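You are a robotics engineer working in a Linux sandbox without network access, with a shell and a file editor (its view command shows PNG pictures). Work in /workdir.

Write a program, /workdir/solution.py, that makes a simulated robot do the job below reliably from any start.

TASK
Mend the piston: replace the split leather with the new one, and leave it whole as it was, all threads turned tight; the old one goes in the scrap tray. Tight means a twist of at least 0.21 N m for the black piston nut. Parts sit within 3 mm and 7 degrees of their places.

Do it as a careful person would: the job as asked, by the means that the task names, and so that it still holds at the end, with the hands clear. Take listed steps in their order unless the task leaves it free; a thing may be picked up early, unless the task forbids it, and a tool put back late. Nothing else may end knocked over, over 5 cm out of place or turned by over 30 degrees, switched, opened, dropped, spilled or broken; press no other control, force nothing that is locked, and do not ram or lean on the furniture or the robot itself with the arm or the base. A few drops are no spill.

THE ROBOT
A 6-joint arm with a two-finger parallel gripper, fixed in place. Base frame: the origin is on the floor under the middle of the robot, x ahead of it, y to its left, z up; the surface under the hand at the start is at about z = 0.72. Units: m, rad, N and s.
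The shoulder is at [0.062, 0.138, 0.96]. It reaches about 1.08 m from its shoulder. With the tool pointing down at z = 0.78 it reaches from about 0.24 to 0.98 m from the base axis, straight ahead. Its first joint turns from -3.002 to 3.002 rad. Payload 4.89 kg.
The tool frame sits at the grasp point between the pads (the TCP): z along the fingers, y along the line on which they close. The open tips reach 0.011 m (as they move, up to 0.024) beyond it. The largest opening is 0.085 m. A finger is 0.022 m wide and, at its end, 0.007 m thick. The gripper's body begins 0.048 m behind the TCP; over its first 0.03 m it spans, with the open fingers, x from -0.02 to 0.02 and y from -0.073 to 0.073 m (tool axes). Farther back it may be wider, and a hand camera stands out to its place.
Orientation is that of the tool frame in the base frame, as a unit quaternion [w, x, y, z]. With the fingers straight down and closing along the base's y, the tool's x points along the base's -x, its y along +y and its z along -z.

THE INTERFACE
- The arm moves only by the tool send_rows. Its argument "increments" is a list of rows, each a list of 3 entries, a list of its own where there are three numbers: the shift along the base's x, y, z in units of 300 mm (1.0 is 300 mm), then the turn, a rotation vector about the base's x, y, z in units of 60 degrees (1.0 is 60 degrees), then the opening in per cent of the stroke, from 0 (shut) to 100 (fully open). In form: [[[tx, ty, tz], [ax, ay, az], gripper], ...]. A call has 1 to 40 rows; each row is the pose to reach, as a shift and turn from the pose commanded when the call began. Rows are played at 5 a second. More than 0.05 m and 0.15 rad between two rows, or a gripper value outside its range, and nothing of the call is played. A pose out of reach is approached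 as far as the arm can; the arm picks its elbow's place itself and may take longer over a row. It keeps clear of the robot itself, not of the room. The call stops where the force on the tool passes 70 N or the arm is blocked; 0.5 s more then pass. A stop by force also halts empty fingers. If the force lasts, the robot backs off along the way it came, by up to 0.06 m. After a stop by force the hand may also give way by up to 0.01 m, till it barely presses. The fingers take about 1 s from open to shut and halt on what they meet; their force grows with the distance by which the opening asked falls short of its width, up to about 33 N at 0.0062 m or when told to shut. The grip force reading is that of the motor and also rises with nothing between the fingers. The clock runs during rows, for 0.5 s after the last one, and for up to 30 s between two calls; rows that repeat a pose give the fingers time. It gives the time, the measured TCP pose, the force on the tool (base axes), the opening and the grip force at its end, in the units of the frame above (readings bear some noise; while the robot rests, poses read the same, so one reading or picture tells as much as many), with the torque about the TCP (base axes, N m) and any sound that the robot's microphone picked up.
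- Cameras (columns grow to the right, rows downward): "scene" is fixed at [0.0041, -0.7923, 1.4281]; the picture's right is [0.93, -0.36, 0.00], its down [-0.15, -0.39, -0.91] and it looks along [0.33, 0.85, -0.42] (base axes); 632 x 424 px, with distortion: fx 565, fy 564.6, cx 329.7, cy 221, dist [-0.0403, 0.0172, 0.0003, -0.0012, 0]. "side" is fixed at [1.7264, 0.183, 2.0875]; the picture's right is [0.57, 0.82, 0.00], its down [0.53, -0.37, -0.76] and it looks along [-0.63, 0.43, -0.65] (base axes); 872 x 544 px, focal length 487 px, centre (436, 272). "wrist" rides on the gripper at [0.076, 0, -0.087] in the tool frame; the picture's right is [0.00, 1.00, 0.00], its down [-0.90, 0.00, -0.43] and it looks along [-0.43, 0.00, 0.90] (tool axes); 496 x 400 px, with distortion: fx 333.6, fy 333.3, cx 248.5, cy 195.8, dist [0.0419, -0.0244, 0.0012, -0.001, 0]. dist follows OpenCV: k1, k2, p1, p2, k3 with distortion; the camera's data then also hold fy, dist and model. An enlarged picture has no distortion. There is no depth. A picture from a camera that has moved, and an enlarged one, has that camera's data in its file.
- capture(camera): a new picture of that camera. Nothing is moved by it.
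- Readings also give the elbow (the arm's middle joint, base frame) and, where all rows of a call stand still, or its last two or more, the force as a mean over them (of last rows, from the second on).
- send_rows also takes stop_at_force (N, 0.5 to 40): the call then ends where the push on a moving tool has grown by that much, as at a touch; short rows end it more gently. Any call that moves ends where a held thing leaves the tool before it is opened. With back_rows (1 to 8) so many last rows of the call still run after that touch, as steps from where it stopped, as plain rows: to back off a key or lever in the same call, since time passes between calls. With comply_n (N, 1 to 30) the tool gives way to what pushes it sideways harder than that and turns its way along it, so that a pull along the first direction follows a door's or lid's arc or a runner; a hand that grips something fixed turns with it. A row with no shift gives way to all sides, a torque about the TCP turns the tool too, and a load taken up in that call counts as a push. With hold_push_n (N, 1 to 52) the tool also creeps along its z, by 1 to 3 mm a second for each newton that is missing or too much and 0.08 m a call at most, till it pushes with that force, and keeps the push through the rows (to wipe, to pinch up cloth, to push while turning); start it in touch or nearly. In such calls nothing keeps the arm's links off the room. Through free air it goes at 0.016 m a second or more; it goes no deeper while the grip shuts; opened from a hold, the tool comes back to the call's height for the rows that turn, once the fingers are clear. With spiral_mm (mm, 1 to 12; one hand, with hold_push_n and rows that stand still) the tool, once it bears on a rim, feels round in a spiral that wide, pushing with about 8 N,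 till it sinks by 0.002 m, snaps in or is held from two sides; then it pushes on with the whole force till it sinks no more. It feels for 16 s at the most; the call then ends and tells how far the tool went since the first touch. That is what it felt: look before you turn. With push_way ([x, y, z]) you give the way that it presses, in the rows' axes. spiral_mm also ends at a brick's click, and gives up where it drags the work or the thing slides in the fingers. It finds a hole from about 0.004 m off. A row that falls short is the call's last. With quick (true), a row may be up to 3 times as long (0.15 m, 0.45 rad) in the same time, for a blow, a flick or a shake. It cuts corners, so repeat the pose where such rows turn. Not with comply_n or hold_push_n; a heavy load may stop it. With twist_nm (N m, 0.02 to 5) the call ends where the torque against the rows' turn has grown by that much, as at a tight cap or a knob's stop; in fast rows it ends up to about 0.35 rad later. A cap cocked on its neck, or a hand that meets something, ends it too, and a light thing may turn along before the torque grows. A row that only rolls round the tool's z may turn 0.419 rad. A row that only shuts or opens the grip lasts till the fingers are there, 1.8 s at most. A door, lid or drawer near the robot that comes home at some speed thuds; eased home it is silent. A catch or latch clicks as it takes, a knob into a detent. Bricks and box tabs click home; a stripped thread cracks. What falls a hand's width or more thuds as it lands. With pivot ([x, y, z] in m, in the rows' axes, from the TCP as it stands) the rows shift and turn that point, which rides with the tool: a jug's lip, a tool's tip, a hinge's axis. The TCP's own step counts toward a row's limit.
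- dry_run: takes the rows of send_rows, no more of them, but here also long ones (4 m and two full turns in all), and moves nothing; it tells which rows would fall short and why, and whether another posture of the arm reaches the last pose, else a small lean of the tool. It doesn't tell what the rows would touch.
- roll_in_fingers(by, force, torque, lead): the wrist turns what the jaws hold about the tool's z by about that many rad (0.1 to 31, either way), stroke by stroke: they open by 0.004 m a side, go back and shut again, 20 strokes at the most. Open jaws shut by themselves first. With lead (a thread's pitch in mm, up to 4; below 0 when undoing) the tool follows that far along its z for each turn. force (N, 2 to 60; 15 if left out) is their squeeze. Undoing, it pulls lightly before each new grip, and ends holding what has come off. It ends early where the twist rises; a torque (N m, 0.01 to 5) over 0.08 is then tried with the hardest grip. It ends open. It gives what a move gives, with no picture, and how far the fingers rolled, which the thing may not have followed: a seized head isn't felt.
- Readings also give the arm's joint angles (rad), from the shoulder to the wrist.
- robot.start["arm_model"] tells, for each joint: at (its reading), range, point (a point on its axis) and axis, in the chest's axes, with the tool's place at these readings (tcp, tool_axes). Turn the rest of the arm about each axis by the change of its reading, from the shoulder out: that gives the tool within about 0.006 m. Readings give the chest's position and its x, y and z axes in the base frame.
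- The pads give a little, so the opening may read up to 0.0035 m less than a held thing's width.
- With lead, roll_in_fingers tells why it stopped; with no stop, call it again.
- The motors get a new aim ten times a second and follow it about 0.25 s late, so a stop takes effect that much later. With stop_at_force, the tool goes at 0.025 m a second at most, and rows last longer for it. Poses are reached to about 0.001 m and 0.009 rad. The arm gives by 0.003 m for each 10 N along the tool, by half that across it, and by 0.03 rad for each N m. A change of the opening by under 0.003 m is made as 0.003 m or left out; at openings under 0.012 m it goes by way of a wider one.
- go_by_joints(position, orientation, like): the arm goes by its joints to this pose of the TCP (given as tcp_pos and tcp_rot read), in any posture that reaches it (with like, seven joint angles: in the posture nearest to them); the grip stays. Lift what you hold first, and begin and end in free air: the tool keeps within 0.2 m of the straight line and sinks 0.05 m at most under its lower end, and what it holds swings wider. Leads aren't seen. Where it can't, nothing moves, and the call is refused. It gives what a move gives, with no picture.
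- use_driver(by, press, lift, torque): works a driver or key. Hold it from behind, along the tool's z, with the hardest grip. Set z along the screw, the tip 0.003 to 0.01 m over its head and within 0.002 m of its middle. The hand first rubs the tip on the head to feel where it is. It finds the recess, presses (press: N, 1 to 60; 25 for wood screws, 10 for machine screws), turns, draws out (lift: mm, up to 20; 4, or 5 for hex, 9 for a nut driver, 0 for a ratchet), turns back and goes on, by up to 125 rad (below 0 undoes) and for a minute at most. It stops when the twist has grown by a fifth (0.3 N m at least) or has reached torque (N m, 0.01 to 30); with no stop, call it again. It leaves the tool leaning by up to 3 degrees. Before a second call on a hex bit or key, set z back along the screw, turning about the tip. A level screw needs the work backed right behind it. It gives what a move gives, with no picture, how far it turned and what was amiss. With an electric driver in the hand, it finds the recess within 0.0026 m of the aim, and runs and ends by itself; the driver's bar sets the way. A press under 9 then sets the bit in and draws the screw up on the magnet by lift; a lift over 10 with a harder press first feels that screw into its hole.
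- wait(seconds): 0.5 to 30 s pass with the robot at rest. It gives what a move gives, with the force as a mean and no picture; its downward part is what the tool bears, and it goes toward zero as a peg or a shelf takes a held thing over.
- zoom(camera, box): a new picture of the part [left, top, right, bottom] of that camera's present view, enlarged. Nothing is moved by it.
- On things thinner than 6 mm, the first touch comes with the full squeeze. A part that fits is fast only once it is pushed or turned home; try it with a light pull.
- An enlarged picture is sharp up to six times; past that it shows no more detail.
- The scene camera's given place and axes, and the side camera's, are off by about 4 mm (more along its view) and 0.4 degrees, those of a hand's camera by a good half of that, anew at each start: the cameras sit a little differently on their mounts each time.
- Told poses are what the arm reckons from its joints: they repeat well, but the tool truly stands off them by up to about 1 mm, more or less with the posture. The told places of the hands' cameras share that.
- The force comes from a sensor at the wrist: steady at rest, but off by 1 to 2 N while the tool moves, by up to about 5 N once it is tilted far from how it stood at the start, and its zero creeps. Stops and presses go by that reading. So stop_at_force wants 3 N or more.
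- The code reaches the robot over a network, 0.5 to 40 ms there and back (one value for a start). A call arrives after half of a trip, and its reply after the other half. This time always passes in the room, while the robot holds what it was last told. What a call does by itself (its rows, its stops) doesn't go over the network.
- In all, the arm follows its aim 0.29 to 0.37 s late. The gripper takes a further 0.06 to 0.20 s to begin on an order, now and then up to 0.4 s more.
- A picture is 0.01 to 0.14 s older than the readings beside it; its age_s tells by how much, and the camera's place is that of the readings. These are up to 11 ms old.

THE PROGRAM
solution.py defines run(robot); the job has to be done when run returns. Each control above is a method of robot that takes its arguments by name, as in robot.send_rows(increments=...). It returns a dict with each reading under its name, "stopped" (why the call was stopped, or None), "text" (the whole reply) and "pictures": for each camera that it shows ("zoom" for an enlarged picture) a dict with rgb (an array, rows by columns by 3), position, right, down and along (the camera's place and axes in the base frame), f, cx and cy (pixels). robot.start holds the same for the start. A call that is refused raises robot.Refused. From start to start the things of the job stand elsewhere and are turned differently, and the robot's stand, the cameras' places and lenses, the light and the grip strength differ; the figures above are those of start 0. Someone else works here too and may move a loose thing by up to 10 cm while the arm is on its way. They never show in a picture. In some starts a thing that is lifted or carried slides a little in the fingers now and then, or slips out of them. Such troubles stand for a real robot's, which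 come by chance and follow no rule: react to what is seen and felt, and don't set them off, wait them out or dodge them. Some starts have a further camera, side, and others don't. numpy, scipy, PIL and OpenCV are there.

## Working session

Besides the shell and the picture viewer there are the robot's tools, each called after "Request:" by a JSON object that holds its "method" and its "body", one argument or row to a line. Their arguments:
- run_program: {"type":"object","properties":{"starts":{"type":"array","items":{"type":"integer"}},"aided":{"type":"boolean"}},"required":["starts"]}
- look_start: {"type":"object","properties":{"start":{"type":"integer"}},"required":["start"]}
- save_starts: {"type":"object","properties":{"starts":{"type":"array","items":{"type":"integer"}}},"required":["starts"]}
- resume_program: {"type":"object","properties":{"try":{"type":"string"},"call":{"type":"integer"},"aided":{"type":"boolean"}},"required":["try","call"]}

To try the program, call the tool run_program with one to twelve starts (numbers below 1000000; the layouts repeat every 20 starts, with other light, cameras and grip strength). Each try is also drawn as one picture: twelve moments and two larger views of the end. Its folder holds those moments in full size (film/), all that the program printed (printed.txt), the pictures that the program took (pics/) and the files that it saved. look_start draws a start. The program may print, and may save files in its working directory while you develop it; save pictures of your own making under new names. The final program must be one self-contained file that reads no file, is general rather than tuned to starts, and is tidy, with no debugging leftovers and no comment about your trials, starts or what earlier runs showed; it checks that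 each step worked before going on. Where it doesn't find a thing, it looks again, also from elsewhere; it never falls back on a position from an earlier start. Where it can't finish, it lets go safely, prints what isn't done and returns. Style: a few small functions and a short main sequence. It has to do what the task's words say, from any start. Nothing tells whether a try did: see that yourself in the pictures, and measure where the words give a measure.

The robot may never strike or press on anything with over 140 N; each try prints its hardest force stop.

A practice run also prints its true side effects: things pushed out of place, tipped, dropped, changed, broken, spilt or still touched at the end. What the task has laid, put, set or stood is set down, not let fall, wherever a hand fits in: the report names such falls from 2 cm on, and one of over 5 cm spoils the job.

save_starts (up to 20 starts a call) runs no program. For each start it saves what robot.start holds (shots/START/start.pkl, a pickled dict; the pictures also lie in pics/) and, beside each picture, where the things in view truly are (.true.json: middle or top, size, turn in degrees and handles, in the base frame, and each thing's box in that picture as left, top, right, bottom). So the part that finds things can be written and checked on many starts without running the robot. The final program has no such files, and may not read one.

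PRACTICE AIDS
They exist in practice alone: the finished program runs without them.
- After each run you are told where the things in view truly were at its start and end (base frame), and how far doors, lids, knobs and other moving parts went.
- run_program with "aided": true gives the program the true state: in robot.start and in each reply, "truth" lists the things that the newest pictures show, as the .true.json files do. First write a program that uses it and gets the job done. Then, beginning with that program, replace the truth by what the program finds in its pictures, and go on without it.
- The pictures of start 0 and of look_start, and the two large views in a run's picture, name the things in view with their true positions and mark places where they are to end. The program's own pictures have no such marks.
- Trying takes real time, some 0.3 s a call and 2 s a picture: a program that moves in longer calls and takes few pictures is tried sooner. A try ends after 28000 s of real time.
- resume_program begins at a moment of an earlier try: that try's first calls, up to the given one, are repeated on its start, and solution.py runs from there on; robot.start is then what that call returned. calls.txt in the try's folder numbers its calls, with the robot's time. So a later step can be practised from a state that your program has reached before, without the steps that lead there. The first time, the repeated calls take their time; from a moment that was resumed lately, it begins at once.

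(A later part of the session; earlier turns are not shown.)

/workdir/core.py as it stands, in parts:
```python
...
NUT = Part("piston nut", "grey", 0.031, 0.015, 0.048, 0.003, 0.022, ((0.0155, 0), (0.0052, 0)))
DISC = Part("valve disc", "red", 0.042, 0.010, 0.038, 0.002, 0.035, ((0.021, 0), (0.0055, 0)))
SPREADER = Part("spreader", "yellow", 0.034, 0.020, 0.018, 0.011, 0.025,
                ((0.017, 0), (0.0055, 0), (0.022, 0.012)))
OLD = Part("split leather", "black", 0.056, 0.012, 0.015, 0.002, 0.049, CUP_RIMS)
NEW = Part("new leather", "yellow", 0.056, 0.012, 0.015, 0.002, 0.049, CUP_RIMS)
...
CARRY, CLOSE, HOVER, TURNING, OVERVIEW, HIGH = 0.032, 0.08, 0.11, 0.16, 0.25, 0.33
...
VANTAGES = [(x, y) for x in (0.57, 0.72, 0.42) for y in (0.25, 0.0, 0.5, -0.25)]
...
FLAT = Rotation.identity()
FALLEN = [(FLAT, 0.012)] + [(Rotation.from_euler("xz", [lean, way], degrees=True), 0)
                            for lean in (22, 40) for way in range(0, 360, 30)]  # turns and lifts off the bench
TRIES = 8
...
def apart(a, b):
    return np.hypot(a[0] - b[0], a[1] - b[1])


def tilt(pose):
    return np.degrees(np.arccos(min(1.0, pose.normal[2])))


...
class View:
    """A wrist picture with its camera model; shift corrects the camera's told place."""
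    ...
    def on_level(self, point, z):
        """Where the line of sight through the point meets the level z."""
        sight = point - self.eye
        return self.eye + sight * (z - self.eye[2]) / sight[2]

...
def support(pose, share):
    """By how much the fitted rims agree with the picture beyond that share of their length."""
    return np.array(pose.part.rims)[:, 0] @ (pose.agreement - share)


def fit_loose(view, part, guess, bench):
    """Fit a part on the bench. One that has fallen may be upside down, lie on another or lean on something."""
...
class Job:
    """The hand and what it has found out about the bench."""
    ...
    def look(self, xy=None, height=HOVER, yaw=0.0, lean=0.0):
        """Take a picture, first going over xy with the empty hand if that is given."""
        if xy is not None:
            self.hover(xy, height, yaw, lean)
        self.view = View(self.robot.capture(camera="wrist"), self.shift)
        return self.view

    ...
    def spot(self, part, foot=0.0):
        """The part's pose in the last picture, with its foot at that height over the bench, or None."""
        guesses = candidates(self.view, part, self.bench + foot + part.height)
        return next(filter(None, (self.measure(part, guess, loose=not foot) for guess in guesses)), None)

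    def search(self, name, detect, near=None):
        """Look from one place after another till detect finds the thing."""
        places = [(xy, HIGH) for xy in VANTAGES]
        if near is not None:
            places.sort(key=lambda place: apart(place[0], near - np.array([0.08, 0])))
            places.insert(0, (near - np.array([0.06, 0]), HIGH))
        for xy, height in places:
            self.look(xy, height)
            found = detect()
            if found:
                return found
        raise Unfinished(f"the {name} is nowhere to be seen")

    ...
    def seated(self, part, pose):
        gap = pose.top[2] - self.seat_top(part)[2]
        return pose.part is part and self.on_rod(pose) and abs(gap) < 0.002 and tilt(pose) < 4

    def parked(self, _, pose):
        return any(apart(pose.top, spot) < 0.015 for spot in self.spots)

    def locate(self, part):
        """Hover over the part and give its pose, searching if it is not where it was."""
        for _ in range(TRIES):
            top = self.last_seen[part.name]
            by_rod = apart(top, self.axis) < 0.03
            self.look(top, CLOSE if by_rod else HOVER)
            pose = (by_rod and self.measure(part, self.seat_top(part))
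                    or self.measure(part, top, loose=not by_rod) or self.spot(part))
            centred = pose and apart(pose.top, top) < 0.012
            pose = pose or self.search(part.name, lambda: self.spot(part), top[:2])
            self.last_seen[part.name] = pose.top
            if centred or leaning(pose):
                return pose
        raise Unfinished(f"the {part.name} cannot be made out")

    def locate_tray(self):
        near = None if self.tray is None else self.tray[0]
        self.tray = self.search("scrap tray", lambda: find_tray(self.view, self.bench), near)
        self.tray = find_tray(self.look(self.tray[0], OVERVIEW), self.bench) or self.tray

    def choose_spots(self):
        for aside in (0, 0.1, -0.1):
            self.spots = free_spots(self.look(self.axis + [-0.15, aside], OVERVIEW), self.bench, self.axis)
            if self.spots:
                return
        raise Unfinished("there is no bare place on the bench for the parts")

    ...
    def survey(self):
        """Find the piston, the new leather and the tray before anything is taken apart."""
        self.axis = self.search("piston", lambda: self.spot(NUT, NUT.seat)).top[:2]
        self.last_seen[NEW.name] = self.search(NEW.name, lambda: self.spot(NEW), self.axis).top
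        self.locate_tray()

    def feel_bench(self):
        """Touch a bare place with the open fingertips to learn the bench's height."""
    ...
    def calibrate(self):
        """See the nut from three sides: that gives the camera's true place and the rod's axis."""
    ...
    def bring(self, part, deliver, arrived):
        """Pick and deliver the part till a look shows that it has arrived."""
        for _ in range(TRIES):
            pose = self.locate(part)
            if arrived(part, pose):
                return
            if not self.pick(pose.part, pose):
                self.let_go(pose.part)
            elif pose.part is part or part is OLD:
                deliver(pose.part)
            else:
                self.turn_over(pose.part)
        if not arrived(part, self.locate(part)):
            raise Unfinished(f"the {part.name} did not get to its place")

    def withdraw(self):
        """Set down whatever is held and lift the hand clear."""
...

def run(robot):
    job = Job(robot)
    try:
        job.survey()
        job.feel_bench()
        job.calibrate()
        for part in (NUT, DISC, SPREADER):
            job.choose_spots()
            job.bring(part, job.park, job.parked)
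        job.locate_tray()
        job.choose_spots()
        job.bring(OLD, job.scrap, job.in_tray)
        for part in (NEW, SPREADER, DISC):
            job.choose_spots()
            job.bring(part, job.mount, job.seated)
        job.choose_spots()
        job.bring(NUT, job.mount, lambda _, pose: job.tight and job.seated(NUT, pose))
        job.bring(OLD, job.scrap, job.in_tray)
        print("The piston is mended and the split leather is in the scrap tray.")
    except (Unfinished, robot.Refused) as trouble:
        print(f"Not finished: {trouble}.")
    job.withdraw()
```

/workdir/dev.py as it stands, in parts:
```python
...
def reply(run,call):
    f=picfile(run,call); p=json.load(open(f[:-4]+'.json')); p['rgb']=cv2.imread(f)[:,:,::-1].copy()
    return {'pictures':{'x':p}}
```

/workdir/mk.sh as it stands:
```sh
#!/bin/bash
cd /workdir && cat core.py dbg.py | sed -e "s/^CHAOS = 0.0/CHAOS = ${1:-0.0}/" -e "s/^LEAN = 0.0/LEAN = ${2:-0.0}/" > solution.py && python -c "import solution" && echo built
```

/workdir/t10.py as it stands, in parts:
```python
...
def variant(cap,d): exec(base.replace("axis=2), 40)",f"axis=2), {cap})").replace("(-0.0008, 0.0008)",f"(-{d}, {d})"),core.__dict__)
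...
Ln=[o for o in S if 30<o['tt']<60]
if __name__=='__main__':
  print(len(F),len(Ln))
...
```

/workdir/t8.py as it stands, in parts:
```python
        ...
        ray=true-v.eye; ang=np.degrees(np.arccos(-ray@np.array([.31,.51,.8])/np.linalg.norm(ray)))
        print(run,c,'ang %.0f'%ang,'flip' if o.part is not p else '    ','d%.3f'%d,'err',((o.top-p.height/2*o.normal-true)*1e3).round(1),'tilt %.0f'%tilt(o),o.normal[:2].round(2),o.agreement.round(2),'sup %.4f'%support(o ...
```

```bash
cd /workdir && cat > t11.py <<'E'
from t10 import *
def hyp(leans,step): core.FALLEN=[(FLAT,0.012)]+[(Rotation.from_euler("xz",[l,w],degrees=True),0) for l in leans for w in range(0,360,step)]
def one(o):
    v=View(reply(o['run'],o['c']),o['sh']); p=P[o['part']]
    f=core.fit_loose(v,p,o['g'],o['bench']); return f
if __name__=='__main__':
    variant(25,.0005); hyp((20,30,40,50,60),15)
    with Pool(2) as pool: R=pool.map(one,Ln)
    N={}
    for o,f in zip(Ln,R):
        if support(f,0.78)>0 and abs(tilt(f)-o['tt'])<4: N[o['run'],o['tt']]=f
    out=[]
    for o,f in zip(Ln,R):
        v=View(reply(o['run'],o['c']),o['sh']); ray=v.eye-o['true']; ref=N.get((o['run'],o['tt']))
        ang=np.degrees(np.arccos(ray@ref.normal/np.linalg.norm(ray))) if ref else -1
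        off=((v.on_level(o['g'],ref.top[2])-ref.top)*1e3)[:2].round(0) if ref else None
        out.append(dict(o,ang=ang,ref=ref))
        if not(support(f,0.78)>0 and abs(tilt(f)-o['tt'])<4): print(o['run'],o['c'],o['part'],o['tt'],'ang %.0f'%ang,'dist %.2f'%np.linalg.norm(ray),off,f.agreement.round(2),'%.0f'%tilt(f))
    print('ok angles',sorted(int(o['ang']) for o,f in zip(out,R) if support(f,0.78)>0))
    pickle.dump(out,open('lean.pkl','wb'))
E
OMP_NUM_THREADS=1 timeout 570 python t11.py
```

```text
030_start33 165 valve disc 38.0 ang 14 dist 0.50 [ 0. -1.] [0.96 0.91] 31
030_start34 139 split leather 37.0 ang 69 dist 0.21 [-5. -6.] [0.46 0.39 0.42] 5
030_start34 169 split leather 37.0 ang 79 dist 0.53 [-2. -8.] [0.26 0.4  0.4 ] 2
031_start7 121 split leather 35.0 ang 58 dist 0.20 [-12.   1.] [0.29 0.33 0.34] 7
031_start7 122 split leather 35.0 ang 58 dist 0.20 [-8.  2.] [0.3  0.3  0.43] 4
031_start7 127 split leather 35.0 ang 53 dist 0.42 [-7.  2.] [0.29 0.27 0.38] 4
031_start7 135 split leather 35.0 ang 55 dist 0.19 [0. 0.] [0.33 0.27 0.41] 6
031_start7 136 split leather 35.0 ang 55 dist 0.19 [-7.  1.] [0.39 0.24 0.37] 2
031_start7 141 split leather 35.0 ang 52 dist 0.42 [-5.  3.] [0.33 0.3  0.46] 0
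031_start7 151 split leather 35.0 ang 64 dist 0.47 [-9.  1.] [0.32 0.28 0.39] 1
031_start7 161 split leather 35.0 ang 60 dist 0.46 [-4.  4.] [0.27 0.26 0.44] 2
031_start7 164 split leather 35.0 ang 73 dist 0.51 [-7.  4.] [0.36 0.4  0.38] 0
031_start7 170 split leather 35.0 ang 47 dist 0.50 [ -2. -16.] [0.41 0.31 0.32] 1
031_start7 178 split leather 35.0 ang 61 dist 0.55 [-5.  4.] [0.32 0.28 0.38] 5
032_start13 124 split leather 37.0 ang 51 dist 0.20 [-14.  -9.] [0.23 0.44 0.3 ] 3
032_start13 147 split leather 37.0 ang 30 dist 0.40 [6. 1.] [0.47 0.37 0.56] 5
032_start13 153 split leather 37.0 ang 67 dist 0.47 [ 1. -4.] [0.3  0.34 0.33] 2
032_start13 164 split leather 37.0 ang 62 dist 0.45 [ 8. -4.] [0.41 0.23 0.37] 4
032_start13 170 split leather 37.0 ang 26 dist 0.51 [-6. 16.] [0.3  0.31 0.46] 1
032_start14 134 valve disc 52.0 ang 81 dist 0.52 [-7. -5.] [0.27 0.39] 6
032_start16 82 valve disc 55.0 ang 68 dist 0.19 [ -1. -11.] [0.38 0.49] 3
032_start16 97 valve disc 55.0 ang 78 dist 0.43 [-3. -4.] [0.49 0.33] 6
ok angles [2, 14, 23, 25, 25, 27, 27, 29, 29, 29, 29, 29, 29, 29, 29, 30, 30, 39, 40, 40, 41, 45, 45, 45, 47, 47, 48, 49, 50, 51, 53, 53, 53, 53, 57, 57, 59, 59, 59, 60, 62, 63, 63, 65, 66, 66, 67, 68, 71]
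```

```bash
cd /workdir && cat > t12.py <<'E'
from t11 import *
import collections
if __name__=='__main__':
  for cap,d,leans,step in ((25,.0005,(20,35,50),20),(10,.0005,(20,35,50),20),(25,.0005,(20,32,44,56),20),(10,.0005,(20,32,44,56),20)):
    variant(cap,d); hyp(leans,step); t0=time.time()
    with Pool(2) as pool: l=pool.map(lean,Ln)
    D=collections.defaultdict(str)
    for o,x in zip(Ln,l): D[o['run'][4:],o['tt']]+='+' if x else '.'
    print(cap,d,leans,step,sum(l),dict(D),'%.0fs'%(time.time()-t0),flush=True)
E
OMP_NUM_THREADS=1 timeout 570 python t12.py
```

```text
25 0.0005 (20, 35, 50) 20 51 {('start33', 38.0): '+++++++++++++++++++++', ('start34', 37.0): '.+.+..++', ('start4', 41.0): '+', ('start4', 36.0): '+', ('start7', 35.0): '.+++++++++...', ('start12', 51.0): '+++', ('start13', 37.0): '.++++....+', ('start14', 52.0): '+++++.+', ('start16', 55.0): '....+.'} 47s
10 0.0005 (20, 35, 50) 20 51 {('start33', 38.0): '+++++++++++++++++++++', ('start34', 37.0): '.+.+..++', ('start4', 41.0): '+', ('start4', 36.0): '+', ('start7', 35.0): '.+++++++.+...', ('start12', 51.0): '+++', ('start13', 37.0): '.++++....+', ('start14', 52.0): '+++++.+', ('start16', 55.0): '...++.'} 49s
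25 0.0005 (20, 32, 44, 56) 20 47 {('start33', 38.0): '+++++++++++++++++++++', ('start34', 37.0): '...+..++', ('start4', 41.0): '+', ('start4', 36.0): '+', ('start7', 35.0): '...+..++.+...', ('start12', 51.0): '+++', ('start13', 37.0): '.++++....+', ('start14', 52.0): '+++.+.+', ('start16', 55.0): '.++++.'} 64s
10 0.0005 (20, 32, 44, 56) 20 46 {('start33', 38.0): '+++++++++++++++++++++', ('start34', 37.0): '...+..++', ('start4', 41.0): '+', ('start4', 36.0): '+', ('start7', 35.0): '...+..+..+...', ('start12', 51.0): '+++', ('start13', 37.0): '.++++....+', ('start14', 52.0): '+++.+.+', ('start16', 55.0): '.++++.'} 63s
```

```bash
cd /workdir && sed -i 's/for cap,d,leans,step in .*/for cap,d,leans,step in ((40,.0008,(20,35,50),20),(20,.0008,(20,35,50),20),(25,.0007,(20,35,50),20)):/' t12.py && OMP_NUM_THREADS=1 timeout 570 python t12.py
```

```text
40 0.0008 (20, 35, 50) 20 52 {('start33', 38.0): '+++++++++++++++++++++', ('start34', 37.0): '.+.+..++', ('start4', 41.0): '+', ('start4', 36.0): '+', ('start7', 35.0): '.+++++++++...', ('start12', 51.0): '+++', ('start13', 37.0): '.++++....+', ('start14', 52.0): '+++++.+', ('start16', 55.0): '...++.'} 43s
20 0.0008 (20, 35, 50) 20 52 {('start33', 38.0): '+++++++++++++++++++++', ('start34', 37.0): '.+.+..++', ('start4', 41.0): '+', ('start4', 36.0): '+', ('start7', 35.0): '.+++++++++...', ('start12', 51.0): '+++', ('start13', 37.0): '.++++....+', ('start14', 52.0): '+++++.+', ('start16', 55.0): '...++.'} 49s
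25 0.0007 (20, 35, 50) 20 52 {('start33', 38.0): '+++++++++++++++++++++', ('start34', 37.0): '.+.+..++', ('start4', 41.0): '+', ('start4', 36.0): '+', ('start7', 35.0): '.+++++++++...', ('start12', 51.0): '+++', ('start13', 37.0): '.++++....+', ('start14', 52.0): '+++++.+', ('start16', 55.0): '...++.'} 47s
```

```bash
cd /workdir && python - <<'E'
s=open('core.py').read()
def rep(a,b):
    global s
    assert s.count(a)==1,(s.count(a),a)
    s=s.replace(a,b)
rep("for lean in (22, 40) for way in range(0, 360, 30)]","for lean in (20, 35, 50) for way in range(0, 360, 20)]")
rep('''        places = [(xy, HIGH) for xy in VANTAGES]
        if near is not None:
            places.sort(key=lambda place: apart(place[0], near - np.array([0.08, 0])))
            places.insert(0, (near - np.array([0.06, 0]), HIGH))
        for xy, height in places:
            self.look(xy, height)
''','''        places = VANTAGES
        if near is not None:
            places = [near - [0.06, 0], near + [0.04, 0], *sorted(places, key=lambda xy: apart(xy, near - [0.08, 0]))]
        for xy in places:
            self.look(xy, HIGH)
''')
rep("self.search(part.name, lambda: self.spot(part), top[:2])","self.search(part.name, lambda: self.spot(part) or self.spot(part, part.seat), top[:2])")
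rep('''    def parked(self, _, pose):''','''    def tightened(self, part, pose):
        return self.tight and self.seated(part, pose)

    def parked(self, _, pose):''')
rep('''        """Pick and deliver the part till a look shows that it has arrived."""
''','''        """Pick and deliver the part till a look shows that it has arrived."""
        if part is OLD:
            self.locate_tray()
        self.choose_spots()
''')
a=s.index('def run(robot)')
s=s[:a]+'''def run(robot):
    job = Job(robot)
    steps = [*((part, job.park, job.parked) for part in (NUT, DISC, SPREADER)),
             (OLD, job.scrap, job.in_tray),
             *((part, job.mount, job.seated) for part in (NEW, SPREADER, DISC)),
             (NUT, job.mount, job.tightened)]
    try:
        job.survey()
        job.feel_bench()
        job.calibrate()
        while steps:
            job.bring(*steps[0])
            del steps[0]
        job.bring(OLD, job.scrap, job.in_tray)  # a last look that it still lies there
        print("The piston is mended and the split leather is in the scrap tray.")
    except (Unfinished, robot.Refused) as trouble:
        left = ", ".join(f"{deliver.__name__} the {part.name}" for part, deliver, _ in steps)
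        print(f"Stopped: {trouble}. Not done: {left or 'the last look into the scrap tray'}.")
    job.withdraw()
'''
open('core.py','w').write(s)
E
./mk.sh 0.12 0.15
```

```text
built
```

Request:
{"method": "run_program", "body": {
  "starts": [13,16,17,18,19,20,21,22,33,37],
  "aided": true
}}

```text
start 13: the program ran to its end; ended at 778 s after 329 calls; force stops 0; side effects: none; picture: runs/033_start13/film.png
truly, at the start (base frame, m): new leather middle [0.592, 0.191, 0.726], turned -23.0 degrees; red valve disc middle [0.73, 0.27, 0.763], turned -90.0 degrees; black piston nut middle [0.73, 0.27, 0.775], turned -90.0 degrees; split leather middle [0.73, 0.27, 0.741], turned -90.0 degrees; scrap top [0.6, -0.109, 0.724], turned -109.0 degrees; scrap tray middle [0.6, -0.109, 0.731], turned -109.0 degrees
truly, at the end (base frame, m): new leather middle [0.731, 0.27, 0.741], turned -23.0 degrees; red valve disc middle [0.731, 0.27, 0.763], turned -128.0 degrees; black piston nut middle [0.73, 0.27, 0.775], turned 12.0 degrees; split leather middle [0.599, -0.108, 0.73], turned -132.0 degrees; scrap top [0.6, -0.109, 0.724], turned -109.0 degrees; scrap tray middle [0.6, -0.109, 0.731], turned -109.0 degrees; bee house leaflet middle [0.801, -0.28, 0.853], turned 90.0 degrees
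The piston is mended and the split leather is in the scrap tray.
END t 778.5 calls 329 cpu 11.8

start 16: the program ran to its end; ended at 361 s after 142 calls; force stops 0; side effects: none; picture: runs/033_start16/film.png
truly, at the start (base frame, m): new leather middle [0.73, 0.006, 0.726], turned 98.0 degrees; brass spreader middle [0.73, 0.22, 0.748], turned -90.0 degrees; red valve disc middle [0.73, 0.22, 0.763], turned -90.0 degrees; black piston nut middle [0.73, 0.22, 0.775], turned -90.0 degrees; split leather middle [0.73, 0.22, 0.741], turned -90.0 degrees; scrap top [0.548, -0.153, 0.724], turned -117.0 degrees; blue dripper middle [0.724, 0.442, 0.743], turned -90.0 degrees; red dripper middle [0.724, 0.488, 0.743], turned -90.0 degrees; blue dripper middle [0.768, 0.442, 0.743], turned -90.0 degrees
truly, at the end (base frame, m): new leather middle [0.73, 0.006, 0.726], turned 98.0 degrees; brass spreader middle [0.73, 0.219, 0.748], turned -90.0 degrees; red valve disc middle [0.59, 0.256, 0.739], turned -26.0 degrees; black piston nut middle [0.61, 0.221, 0.727], turned 9.0 degrees; split leather middle [0.73, 0.219, 0.741], turned -90.0 degrees; scrap top [0.548, -0.153, 0.724], turned -117.0 degrees; scrap tray middle [0.548, -0.153, 0.731], turned -117.0 degrees
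Stopped: the valve disc is nowhere to be seen. Not done: park the valve disc, park the spreader, scrap the split leather, mount the new leather, mount the spreader, mount the valve disc, mount the piston nut.
END t 361.0 calls 142 cpu 12.3

start 17: the program ran to its end; ended at 920 s after 427 calls; force stops 0; side effects: none; picture: runs/033_start17/film.png
truly, at the start (base frame, m): new leather middle [0.826, 0.36, 0.726], turned -35.0 degrees; brass spreader middle [0.73, 0.32, 0.748], turned -90.0 degrees; red valve disc middle [0.73, 0.32, 0.763], turned -90.0 degrees; black piston nut middle [0.73, 0.32, 0.775], turned -90.0 degrees; split leather middle [0.73, 0.32, 0.741], turned -90.0 degrees; scrap top [0.737, 0.094, 0.724], turned -124.0 degrees
truly, at the end (base frame, m): new leather middle [0.73, 0.32, 0.741], turned -36.0 degrees; brass spreader middle [0.731, 0.32, 0.748], turned -90.0 degrees; red valve disc middle [0.73, 0.32, 0.763], turned -128.0 degrees; black piston nut middle [0.73, 0.32, 0.775], turned 116.0 degrees; split leather middle [0.738, 0.094, 0.73], turned -52.0 degrees; scrap top [0.735, 0.095, 0.724], turned -124.0 degrees; scrap tray middle [0.735, 0.095, 0.731], turned -124.0 degrees; short wall middle [1.015, 0.016, 0.771], turned 180.0 degrees; wire guard middle [1.015, -0.012, 0.771], turned 180.0 degrees; bee house leaflet middle [0.801, -0.23, 0.853], turned 90.0 degrees; short wall middle [1.015, -0.04, 0.771], turned 180.0 degrees; long wall middle [1.015, -0.068, 0.771], turned 180.0 degrees; short wall middle [1.015, -0.096, 0.771], turned 180.0 degrees
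The piston is mended and the split leather is in the scrap tray.
END t 920.2 calls 427 cpu 34.8

start 18: the program ran to its end; ended at 895 s after 388 calls; force stops 0; side effects: none; picture: runs/033_start18/film.png
truly, at the start (base frame, m): new leather middle [0.838, 0.046, 0.726], turned 75.0 degrees; brass spreader middle [0.73, 0.27, 0.748], turned -90.0 degrees; red valve disc middle [0.73, 0.27, 0.763], turned -90.0 degrees; black piston nut middle [0.73, 0.27, 0.775], turned -90.0 degrees; split leather middle [0.73, 0.27, 0.741], turned -90.0 degrees; scrap top [0.55, -0.093, 0.724], turned -56.0 degrees; blue dripper middle [0.724, 0.492, 0.743], turned -90.0 degrees; red dripper middle [0.724, 0.538, 0.743], turned -90.0 degrees
truly, at the end (base frame, m): new leather middle [0.731, 0.27, 0.741], turned 76.0 degrees; brass spreader middle [0.73, 0.27, 0.748], turned -87.0 degrees; red valve disc middle [0.729, 0.269, 0.763], turned -86.0 degrees; black piston nut middle [0.73, 0.27, 0.775], turned 120.0 degrees; split leather middle [0.552, -0.094, 0.73], turned -56.0 degrees; scrap top [0.55, -0.093, 0.724], turned -56.0 degrees; scrap tray middle [0.55, -0.093, 0.731], turned -56.0 degrees; bee house leaflet middle [0.801, -0.28, 0.853], turned 90.0 degrees
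The piston is mended and the split leather is in the scrap tray.
END t 895.0 calls 388 cpu 10.9

start 19: the program ran to its end; ended at 689 s after 413 calls; force stops 0; side effects: pp nut on the floor; picture: runs/033_start19/film.png
truly, at the start (base frame, m): new leather middle [0.707, 0.168, 0.726], turned -54.0 degrees; brass spreader middle [0.78, 0.27, 0.748], turned -90.0 degrees; red valve disc middle [0.78, 0.27, 0.763], turned -90.0 degrees; black piston nut middle [0.78, 0.27, 0.775], turned -90.0 degrees; split leather middle [0.78, 0.27, 0.741], turned -90.0 degrees; scrap top [0.644, -0.021, 0.724], turned -111.0 degrees; scrap tray middle [0.644, -0.021, 0.731], turned -111.0 degrees
truly, at the end (base frame, m): new leather middle [0.78, 0.27, 0.741], turned -54.0 degrees; brass spreader middle [0.781, 0.27, 0.748], turned -68.0 degrees; red valve disc middle [0.781, 0.27, 0.763], turned -90.0 degrees; black piston nut middle [2.318, -2.44, 0.016], turned -46.0 degrees; split leather middle [0.649, -0.02, 0.73], turned -42.0 degrees; scrap top [0.644, -0.021, 0.724], turned -111.0 degrees
Stopped: the piston nut is nowhere to be seen. Not done: mount the piston nut.
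END t 689.4 calls 413 cpu 84.7

start 20: the program ran to its end; ended at 759 s after 317 calls; force stops 0; side effects: none; picture: runs/033_start20/film.png
truly, at the start (base frame, m): new leather middle [0.612, 0.242, 0.726], turned 106.0 degrees; red valve disc middle [0.78, 0.37, 0.763], turned -90.0 degrees; black piston nut middle [0.78, 0.37, 0.775], turned -90.0 degrees; split leather middle [0.78, 0.37, 0.741], turned -90.0 degrees; scrap top [0.609, 0.011, 0.724], turned -94.0 degrees; scrap tray middle [0.609, 0.011, 0.731], turned -94.0 degrees
truly, at the end (base frame, m): new leather middle [0.781, 0.37, 0.741], turned 105.0 degrees; brass spreader middle [0.781, 0.37, 0.748], turned -90.0 degrees; red valve disc middle [0.78, 0.37, 0.763], turned -90.0 degrees; black piston nut middle [0.78, 0.37, 0.775], turned 11.0 degrees; split leather middle [0.608, 0.01, 0.73], turned -111.0 degrees; scrap top [0.609, 0.011, 0.724], turned -94.0 degrees; scrap tray middle [0.609, 0.011, 0.731], turned -94.0 degrees; bee house leaflet middle [0.851, -0.18, 0.853], turned 90.0 degrees
The piston is mended and the split leather is in the scrap tray.
END t 758.5 calls 317 cpu 10.9

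start 21: the program ran to its end; ended at 859 s after 388 calls; force stops 0; side effects: none; picture: runs/033_start21/film.png
truly, at the start (base frame, m): new leather middle [0.738, 0.199, 0.726], turned 83.0 degrees; brass spreader middle [0.68, 0.32, 0.748], turned -90.0 degrees; red valve disc middle [0.68, 0.32, 0.763], turned -90.0 degrees; black piston nut middle [0.68, 0.32, 0.775], turned -90.0 degrees; split leather middle [0.68, 0.32, 0.741], turned -90.0 degrees; scrap top [0.472, 0.039, 0.724], turned -88.0 degrees; blue dripper middle [0.674, 0.542, 0.743], turned -90.0 degrees; red dripper middle [0.674, 0.588, 0.743], turned -90.0 degrees; blue dripper middle [0.718, 0.542, 0.743], turned -90.0 degrees; green dripper middle [0.718, 0.588, 0.743], turned -90.0 degrees
truly, at the end (base frame, m): new leather middle [0.68, 0.32, 0.741], turned 82.0 degrees; brass spreader middle [0.681, 0.32, 0.748], turned -8.0 degrees; red valve disc middle [0.68, 0.32, 0.763], turned -102.0 degrees; black piston nut middle [0.68, 0.32, 0.775], turned 145.0 degrees; split leather middle [0.468, 0.04, 0.73], turned -88.0 degrees; scrap top [0.472, 0.039, 0.724], turned -88.0 degrees; scrap tray middle [0.472, 0.039, 0.731], turned -88.0 degrees
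The piston is mended and the split leather is in the scrap tray.
END t 859.2 calls 388 cpu 11.3

start 22: the program ran to its end; ended at 820 s after 352 calls; force stops 0; side effects: none; picture: runs/033_start22/film.png
truly, at the start (base frame, m): new leather middle [0.857, 0.261, 0.726], turned 11.0 degrees; brass spreader middle [0.78, 0.42, 0.748], turned -90.0 degrees; red valve disc middle [0.78, 0.42, 0.763], turned -90.0 degrees; black piston nut middle [0.78, 0.42, 0.775], turned -90.0 degrees; split leather middle [0.78, 0.42, 0.741], turned -90.0 degrees; scrap top [0.644, 0.074, 0.724], turned -64.0 degrees
truly, at the end (base frame, m): new leather middle [0.78, 0.42, 0.741], turned 13.0 degrees; brass spreader middle [0.781, 0.42, 0.748], turned -92.0 degrees; red valve disc middle [0.781, 0.42, 0.763], turned -77.0 degrees; black piston nut middle [0.78, 0.42, 0.775], turned 22.0 degrees; split leather middle [0.644, 0.075, 0.73], turned -49.0 degrees; scrap top [0.645, 0.074, 0.724], turned -64.0 degrees; scrap tray middle [0.645, 0.074, 0.731], turned -64.0 degrees; bee house leaflet middle [0.851, -0.13, 0.853], turned 90.0 degrees
The piston is mended and the split leather is in the scrap tray.
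END t 819.8 calls 352 cpu 13.2

start 33: the program ran to its end; ended at 682 s after 418 calls; force stops 0; side effects: none; picture: runs/033_start33/film.png
truly, at the start (base frame, m): new leather middle [0.592, 0.191, 0.726], turned -23.0 degrees; brass spreader middle [0.73, 0.27, 0.748], turned -90.0 degrees; red valve disc middle [0.73, 0.27, 0.763], turned -90.0 degrees; black piston nut middle [0.73, 0.27, 0.775], turned -90.0 degrees; split leather middle [0.73, 0.27, 0.741], turned -90.0 degrees; scrap top [0.6, -0.109, 0.724], turned -109.0 degrees; scrap tray middle [0.6, -0.109, 0.731], turned -109.0 degrees
truly, at the end (base frame, m): new leather middle [0.731, 0.27, 0.741], turned -23.0 degrees; brass spreader middle [0.73, 0.27, 0.748], turned -90.0 degrees; red valve disc middle [0.73, 0.27, 0.763], turned -102.0 degrees; black piston nut middle [0.654, 0.216, 0.736], turned 125.0 degrees; split leather middle [0.6, -0.107, 0.73], turned -104.0 degrees; scrap top [0.6, -0.109, 0.724], turned -109.0 degrees; scrap tray middle [0.6, -0.109, 0.731], turned -109.0 degrees
Stopped: the piston nut is nowhere to be seen. Not done: mount the piston nut.
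END t 682.2 calls 418 cpu 88.0

start 37: the program ran to its end; ended at 721 s after 290 calls; force stops 0; side effects: none; picture: runs/033_start37/film.png
truly, at the start (base frame, m): new leather middle [0.826, 0.36, 0.726], turned -35.0 degrees; brass spreader middle [0.73, 0.32, 0.748], turned -90.0 degrees; red valve disc middle [0.73, 0.32, 0.763], turned -90.0 degrees; black piston nut middle [0.73, 0.32, 0.775], turned -90.0 degrees; split leather middle [0.73, 0.32, 0.741], turned -90.0 degrees; scrap top [0.737, 0.095, 0.724], turned -124.0 degrees
truly, at the end (base frame, m): new leather middle [0.73, 0.32, 0.741], turned -35.0 degrees; brass spreader middle [0.73, 0.32, 0.748], turned -67.0 degrees; red valve disc middle [0.73, 0.32, 0.763], turned -90.0 degrees; black piston nut middle [0.73, 0.32, 0.775], turned 14.0 degrees; split leather middle [0.744, 0.116, 0.73], turned -67.0 degrees; scrap top [0.737, 0.095, 0.724], turned -124.0 degrees; scrap tray middle [0.737, 0.095, 0.731], turned -124.0 degrees; short wall middle [1.015, 0.016, 0.771], turned -180.0 degrees; wire guard middle [1.015, -0.012, 0.771], turned -180.0 degrees; short wall middle [1.015, -0.04, 0.771], turned -180.0 degrees; long wall middle [1.015, -0.068, 0.771], turned -180.0 degrees; bee house leaflet middle [0.801, -0.23, 0.853], turned 90.0 degrees; pump piston leaflet middle [1.018, 0.356, 0.853], turned -98.0 degrees; short wall middle [1.015, -0.096, 0.771], turned -180.0 degrees
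The piston is mended and the split leather is in the scrap tray.
END t 720.5 calls 290 cpu 9.1
```

```bash
cd /workdir; for s in 13 16 17 18 19 20 21 22 33 37; do echo "== $s drops: $(grep -c 'left the tool' runs/033_start$s/log.txt)"; done; for s in 16 19 33; do echo "=== $s"; grep -n "left the tool" runs/033_start$s/log.txt | cut -c1-150; grep "truetilt" runs/033_start$s/log.txt | tail -1 | cut -c1-220; done
```

```text
== 13 drops: 4
== 16 drops: 2
== 17 drops: 5
== 18 drops: 5
== 19 drops: 4
== 20 drops: 4
== 21 drops: 4
== 22 drops: 5
== 33 drops: 5
== 37 drops: 3
=== 16
90:      #57 send_rows7  t=263 p=[0.61, 0.2206, 0.7778] yaw=2.30 lean=[0.005 0.002] F=[-0.6, 0.8, -1.1] Mz=0.0 op=0.0008 gf=0.1 stopped in row 7: the 
156:      #94 send_rows4  t=314 p=[0.6578, 0.1785, 0.7786] yaw=-0.00 lean=[ 0.002 -0.002] F=[0.2, 0.3, 0.3] Mz=-0.01 op=0.054 gf=0.0 DROP: the held th
      fit valve disc guess=[0.5744 0.2787 0.768 ] top=[0.5747 0.2676 0.7644] n=[-2.9 -0.5] agree=0.38 sq=0.000 err(mm)=[-15.1  11.7  20.4] truetilt=90 [0.4 0.4]
=== 19
90:      DROP: the held thing left the tool (lean test)
258:    DROP: the held thing left the tool (lean test)
283:    #168 send_rows14  t=447 p=[0.6435, -0.0204, 0.7892] yaw=-0.39 lean=[0. 0.] F=[-0.3, 0.0, 0.4] Mz=0.0 op=0.0637 gf=0.0 DROP: the held thing lef
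510:      #286 send_rows9  t=576 p=[0.78, 0.2697, 0.8152] yaw=0.00 lean=[0. 0.] F=[-0.2, -0.1, 0.1] Mz=0.0 op=0.0423 gf=0.0 DROP: the held thing left 
      fit piston nut guess=[ 0.5938 -0.4193  0.7833] top=[ 0.5871 -0.428   0.7791] n=[-2.7  3.1] agree=0.30 sq=0.000 err(mm)=[-1730.5  2011.5   755.6] truetilt=90 [0.3 0.3]
=== 33
126:      DROP: the held thing left the tool (lean test)
184:      #109 send_rows8  t=349 p=[0.7302, 0.2703, 0.8236] yaw=0.00 lean=[0. 0.] F=[-0.4, 0.2, -0.5] Mz=-0.02 op=0.0252 gf=0.1 stopped in row 8: the 
399:      DROP: the held thing left the tool (lean test)
472:        #261 send_rows5  t=538 p=[0.7308, 0.2708, 0.8039] yaw=0.00 lean=[ 0.002 -0.002] F=[0.1, 0.1, 0.0] Mz=0.0 op=0.0517 gf=0.1 DROP: the held t
514:      #283 send_rows7  t=562 p=[0.7302, 0.2701, 0.8156] yaw=0.00 lean=[ 0.002 -0.006] F=[0.3, 0.4, 0.0] Mz=0.0 op=0.0424 gf=0.1 DROP: the held thi
      fit piston nut guess=[ 0.7142 -0.3833  0.7831] top=[ 0.7031 -0.3789  0.7854] n=[ 3.2 -2.9] agree=0.40 sq=-0.000 err(mm)=[  48.7 -594.5   41.9] truetilt=90 [0.4 0.4]
```

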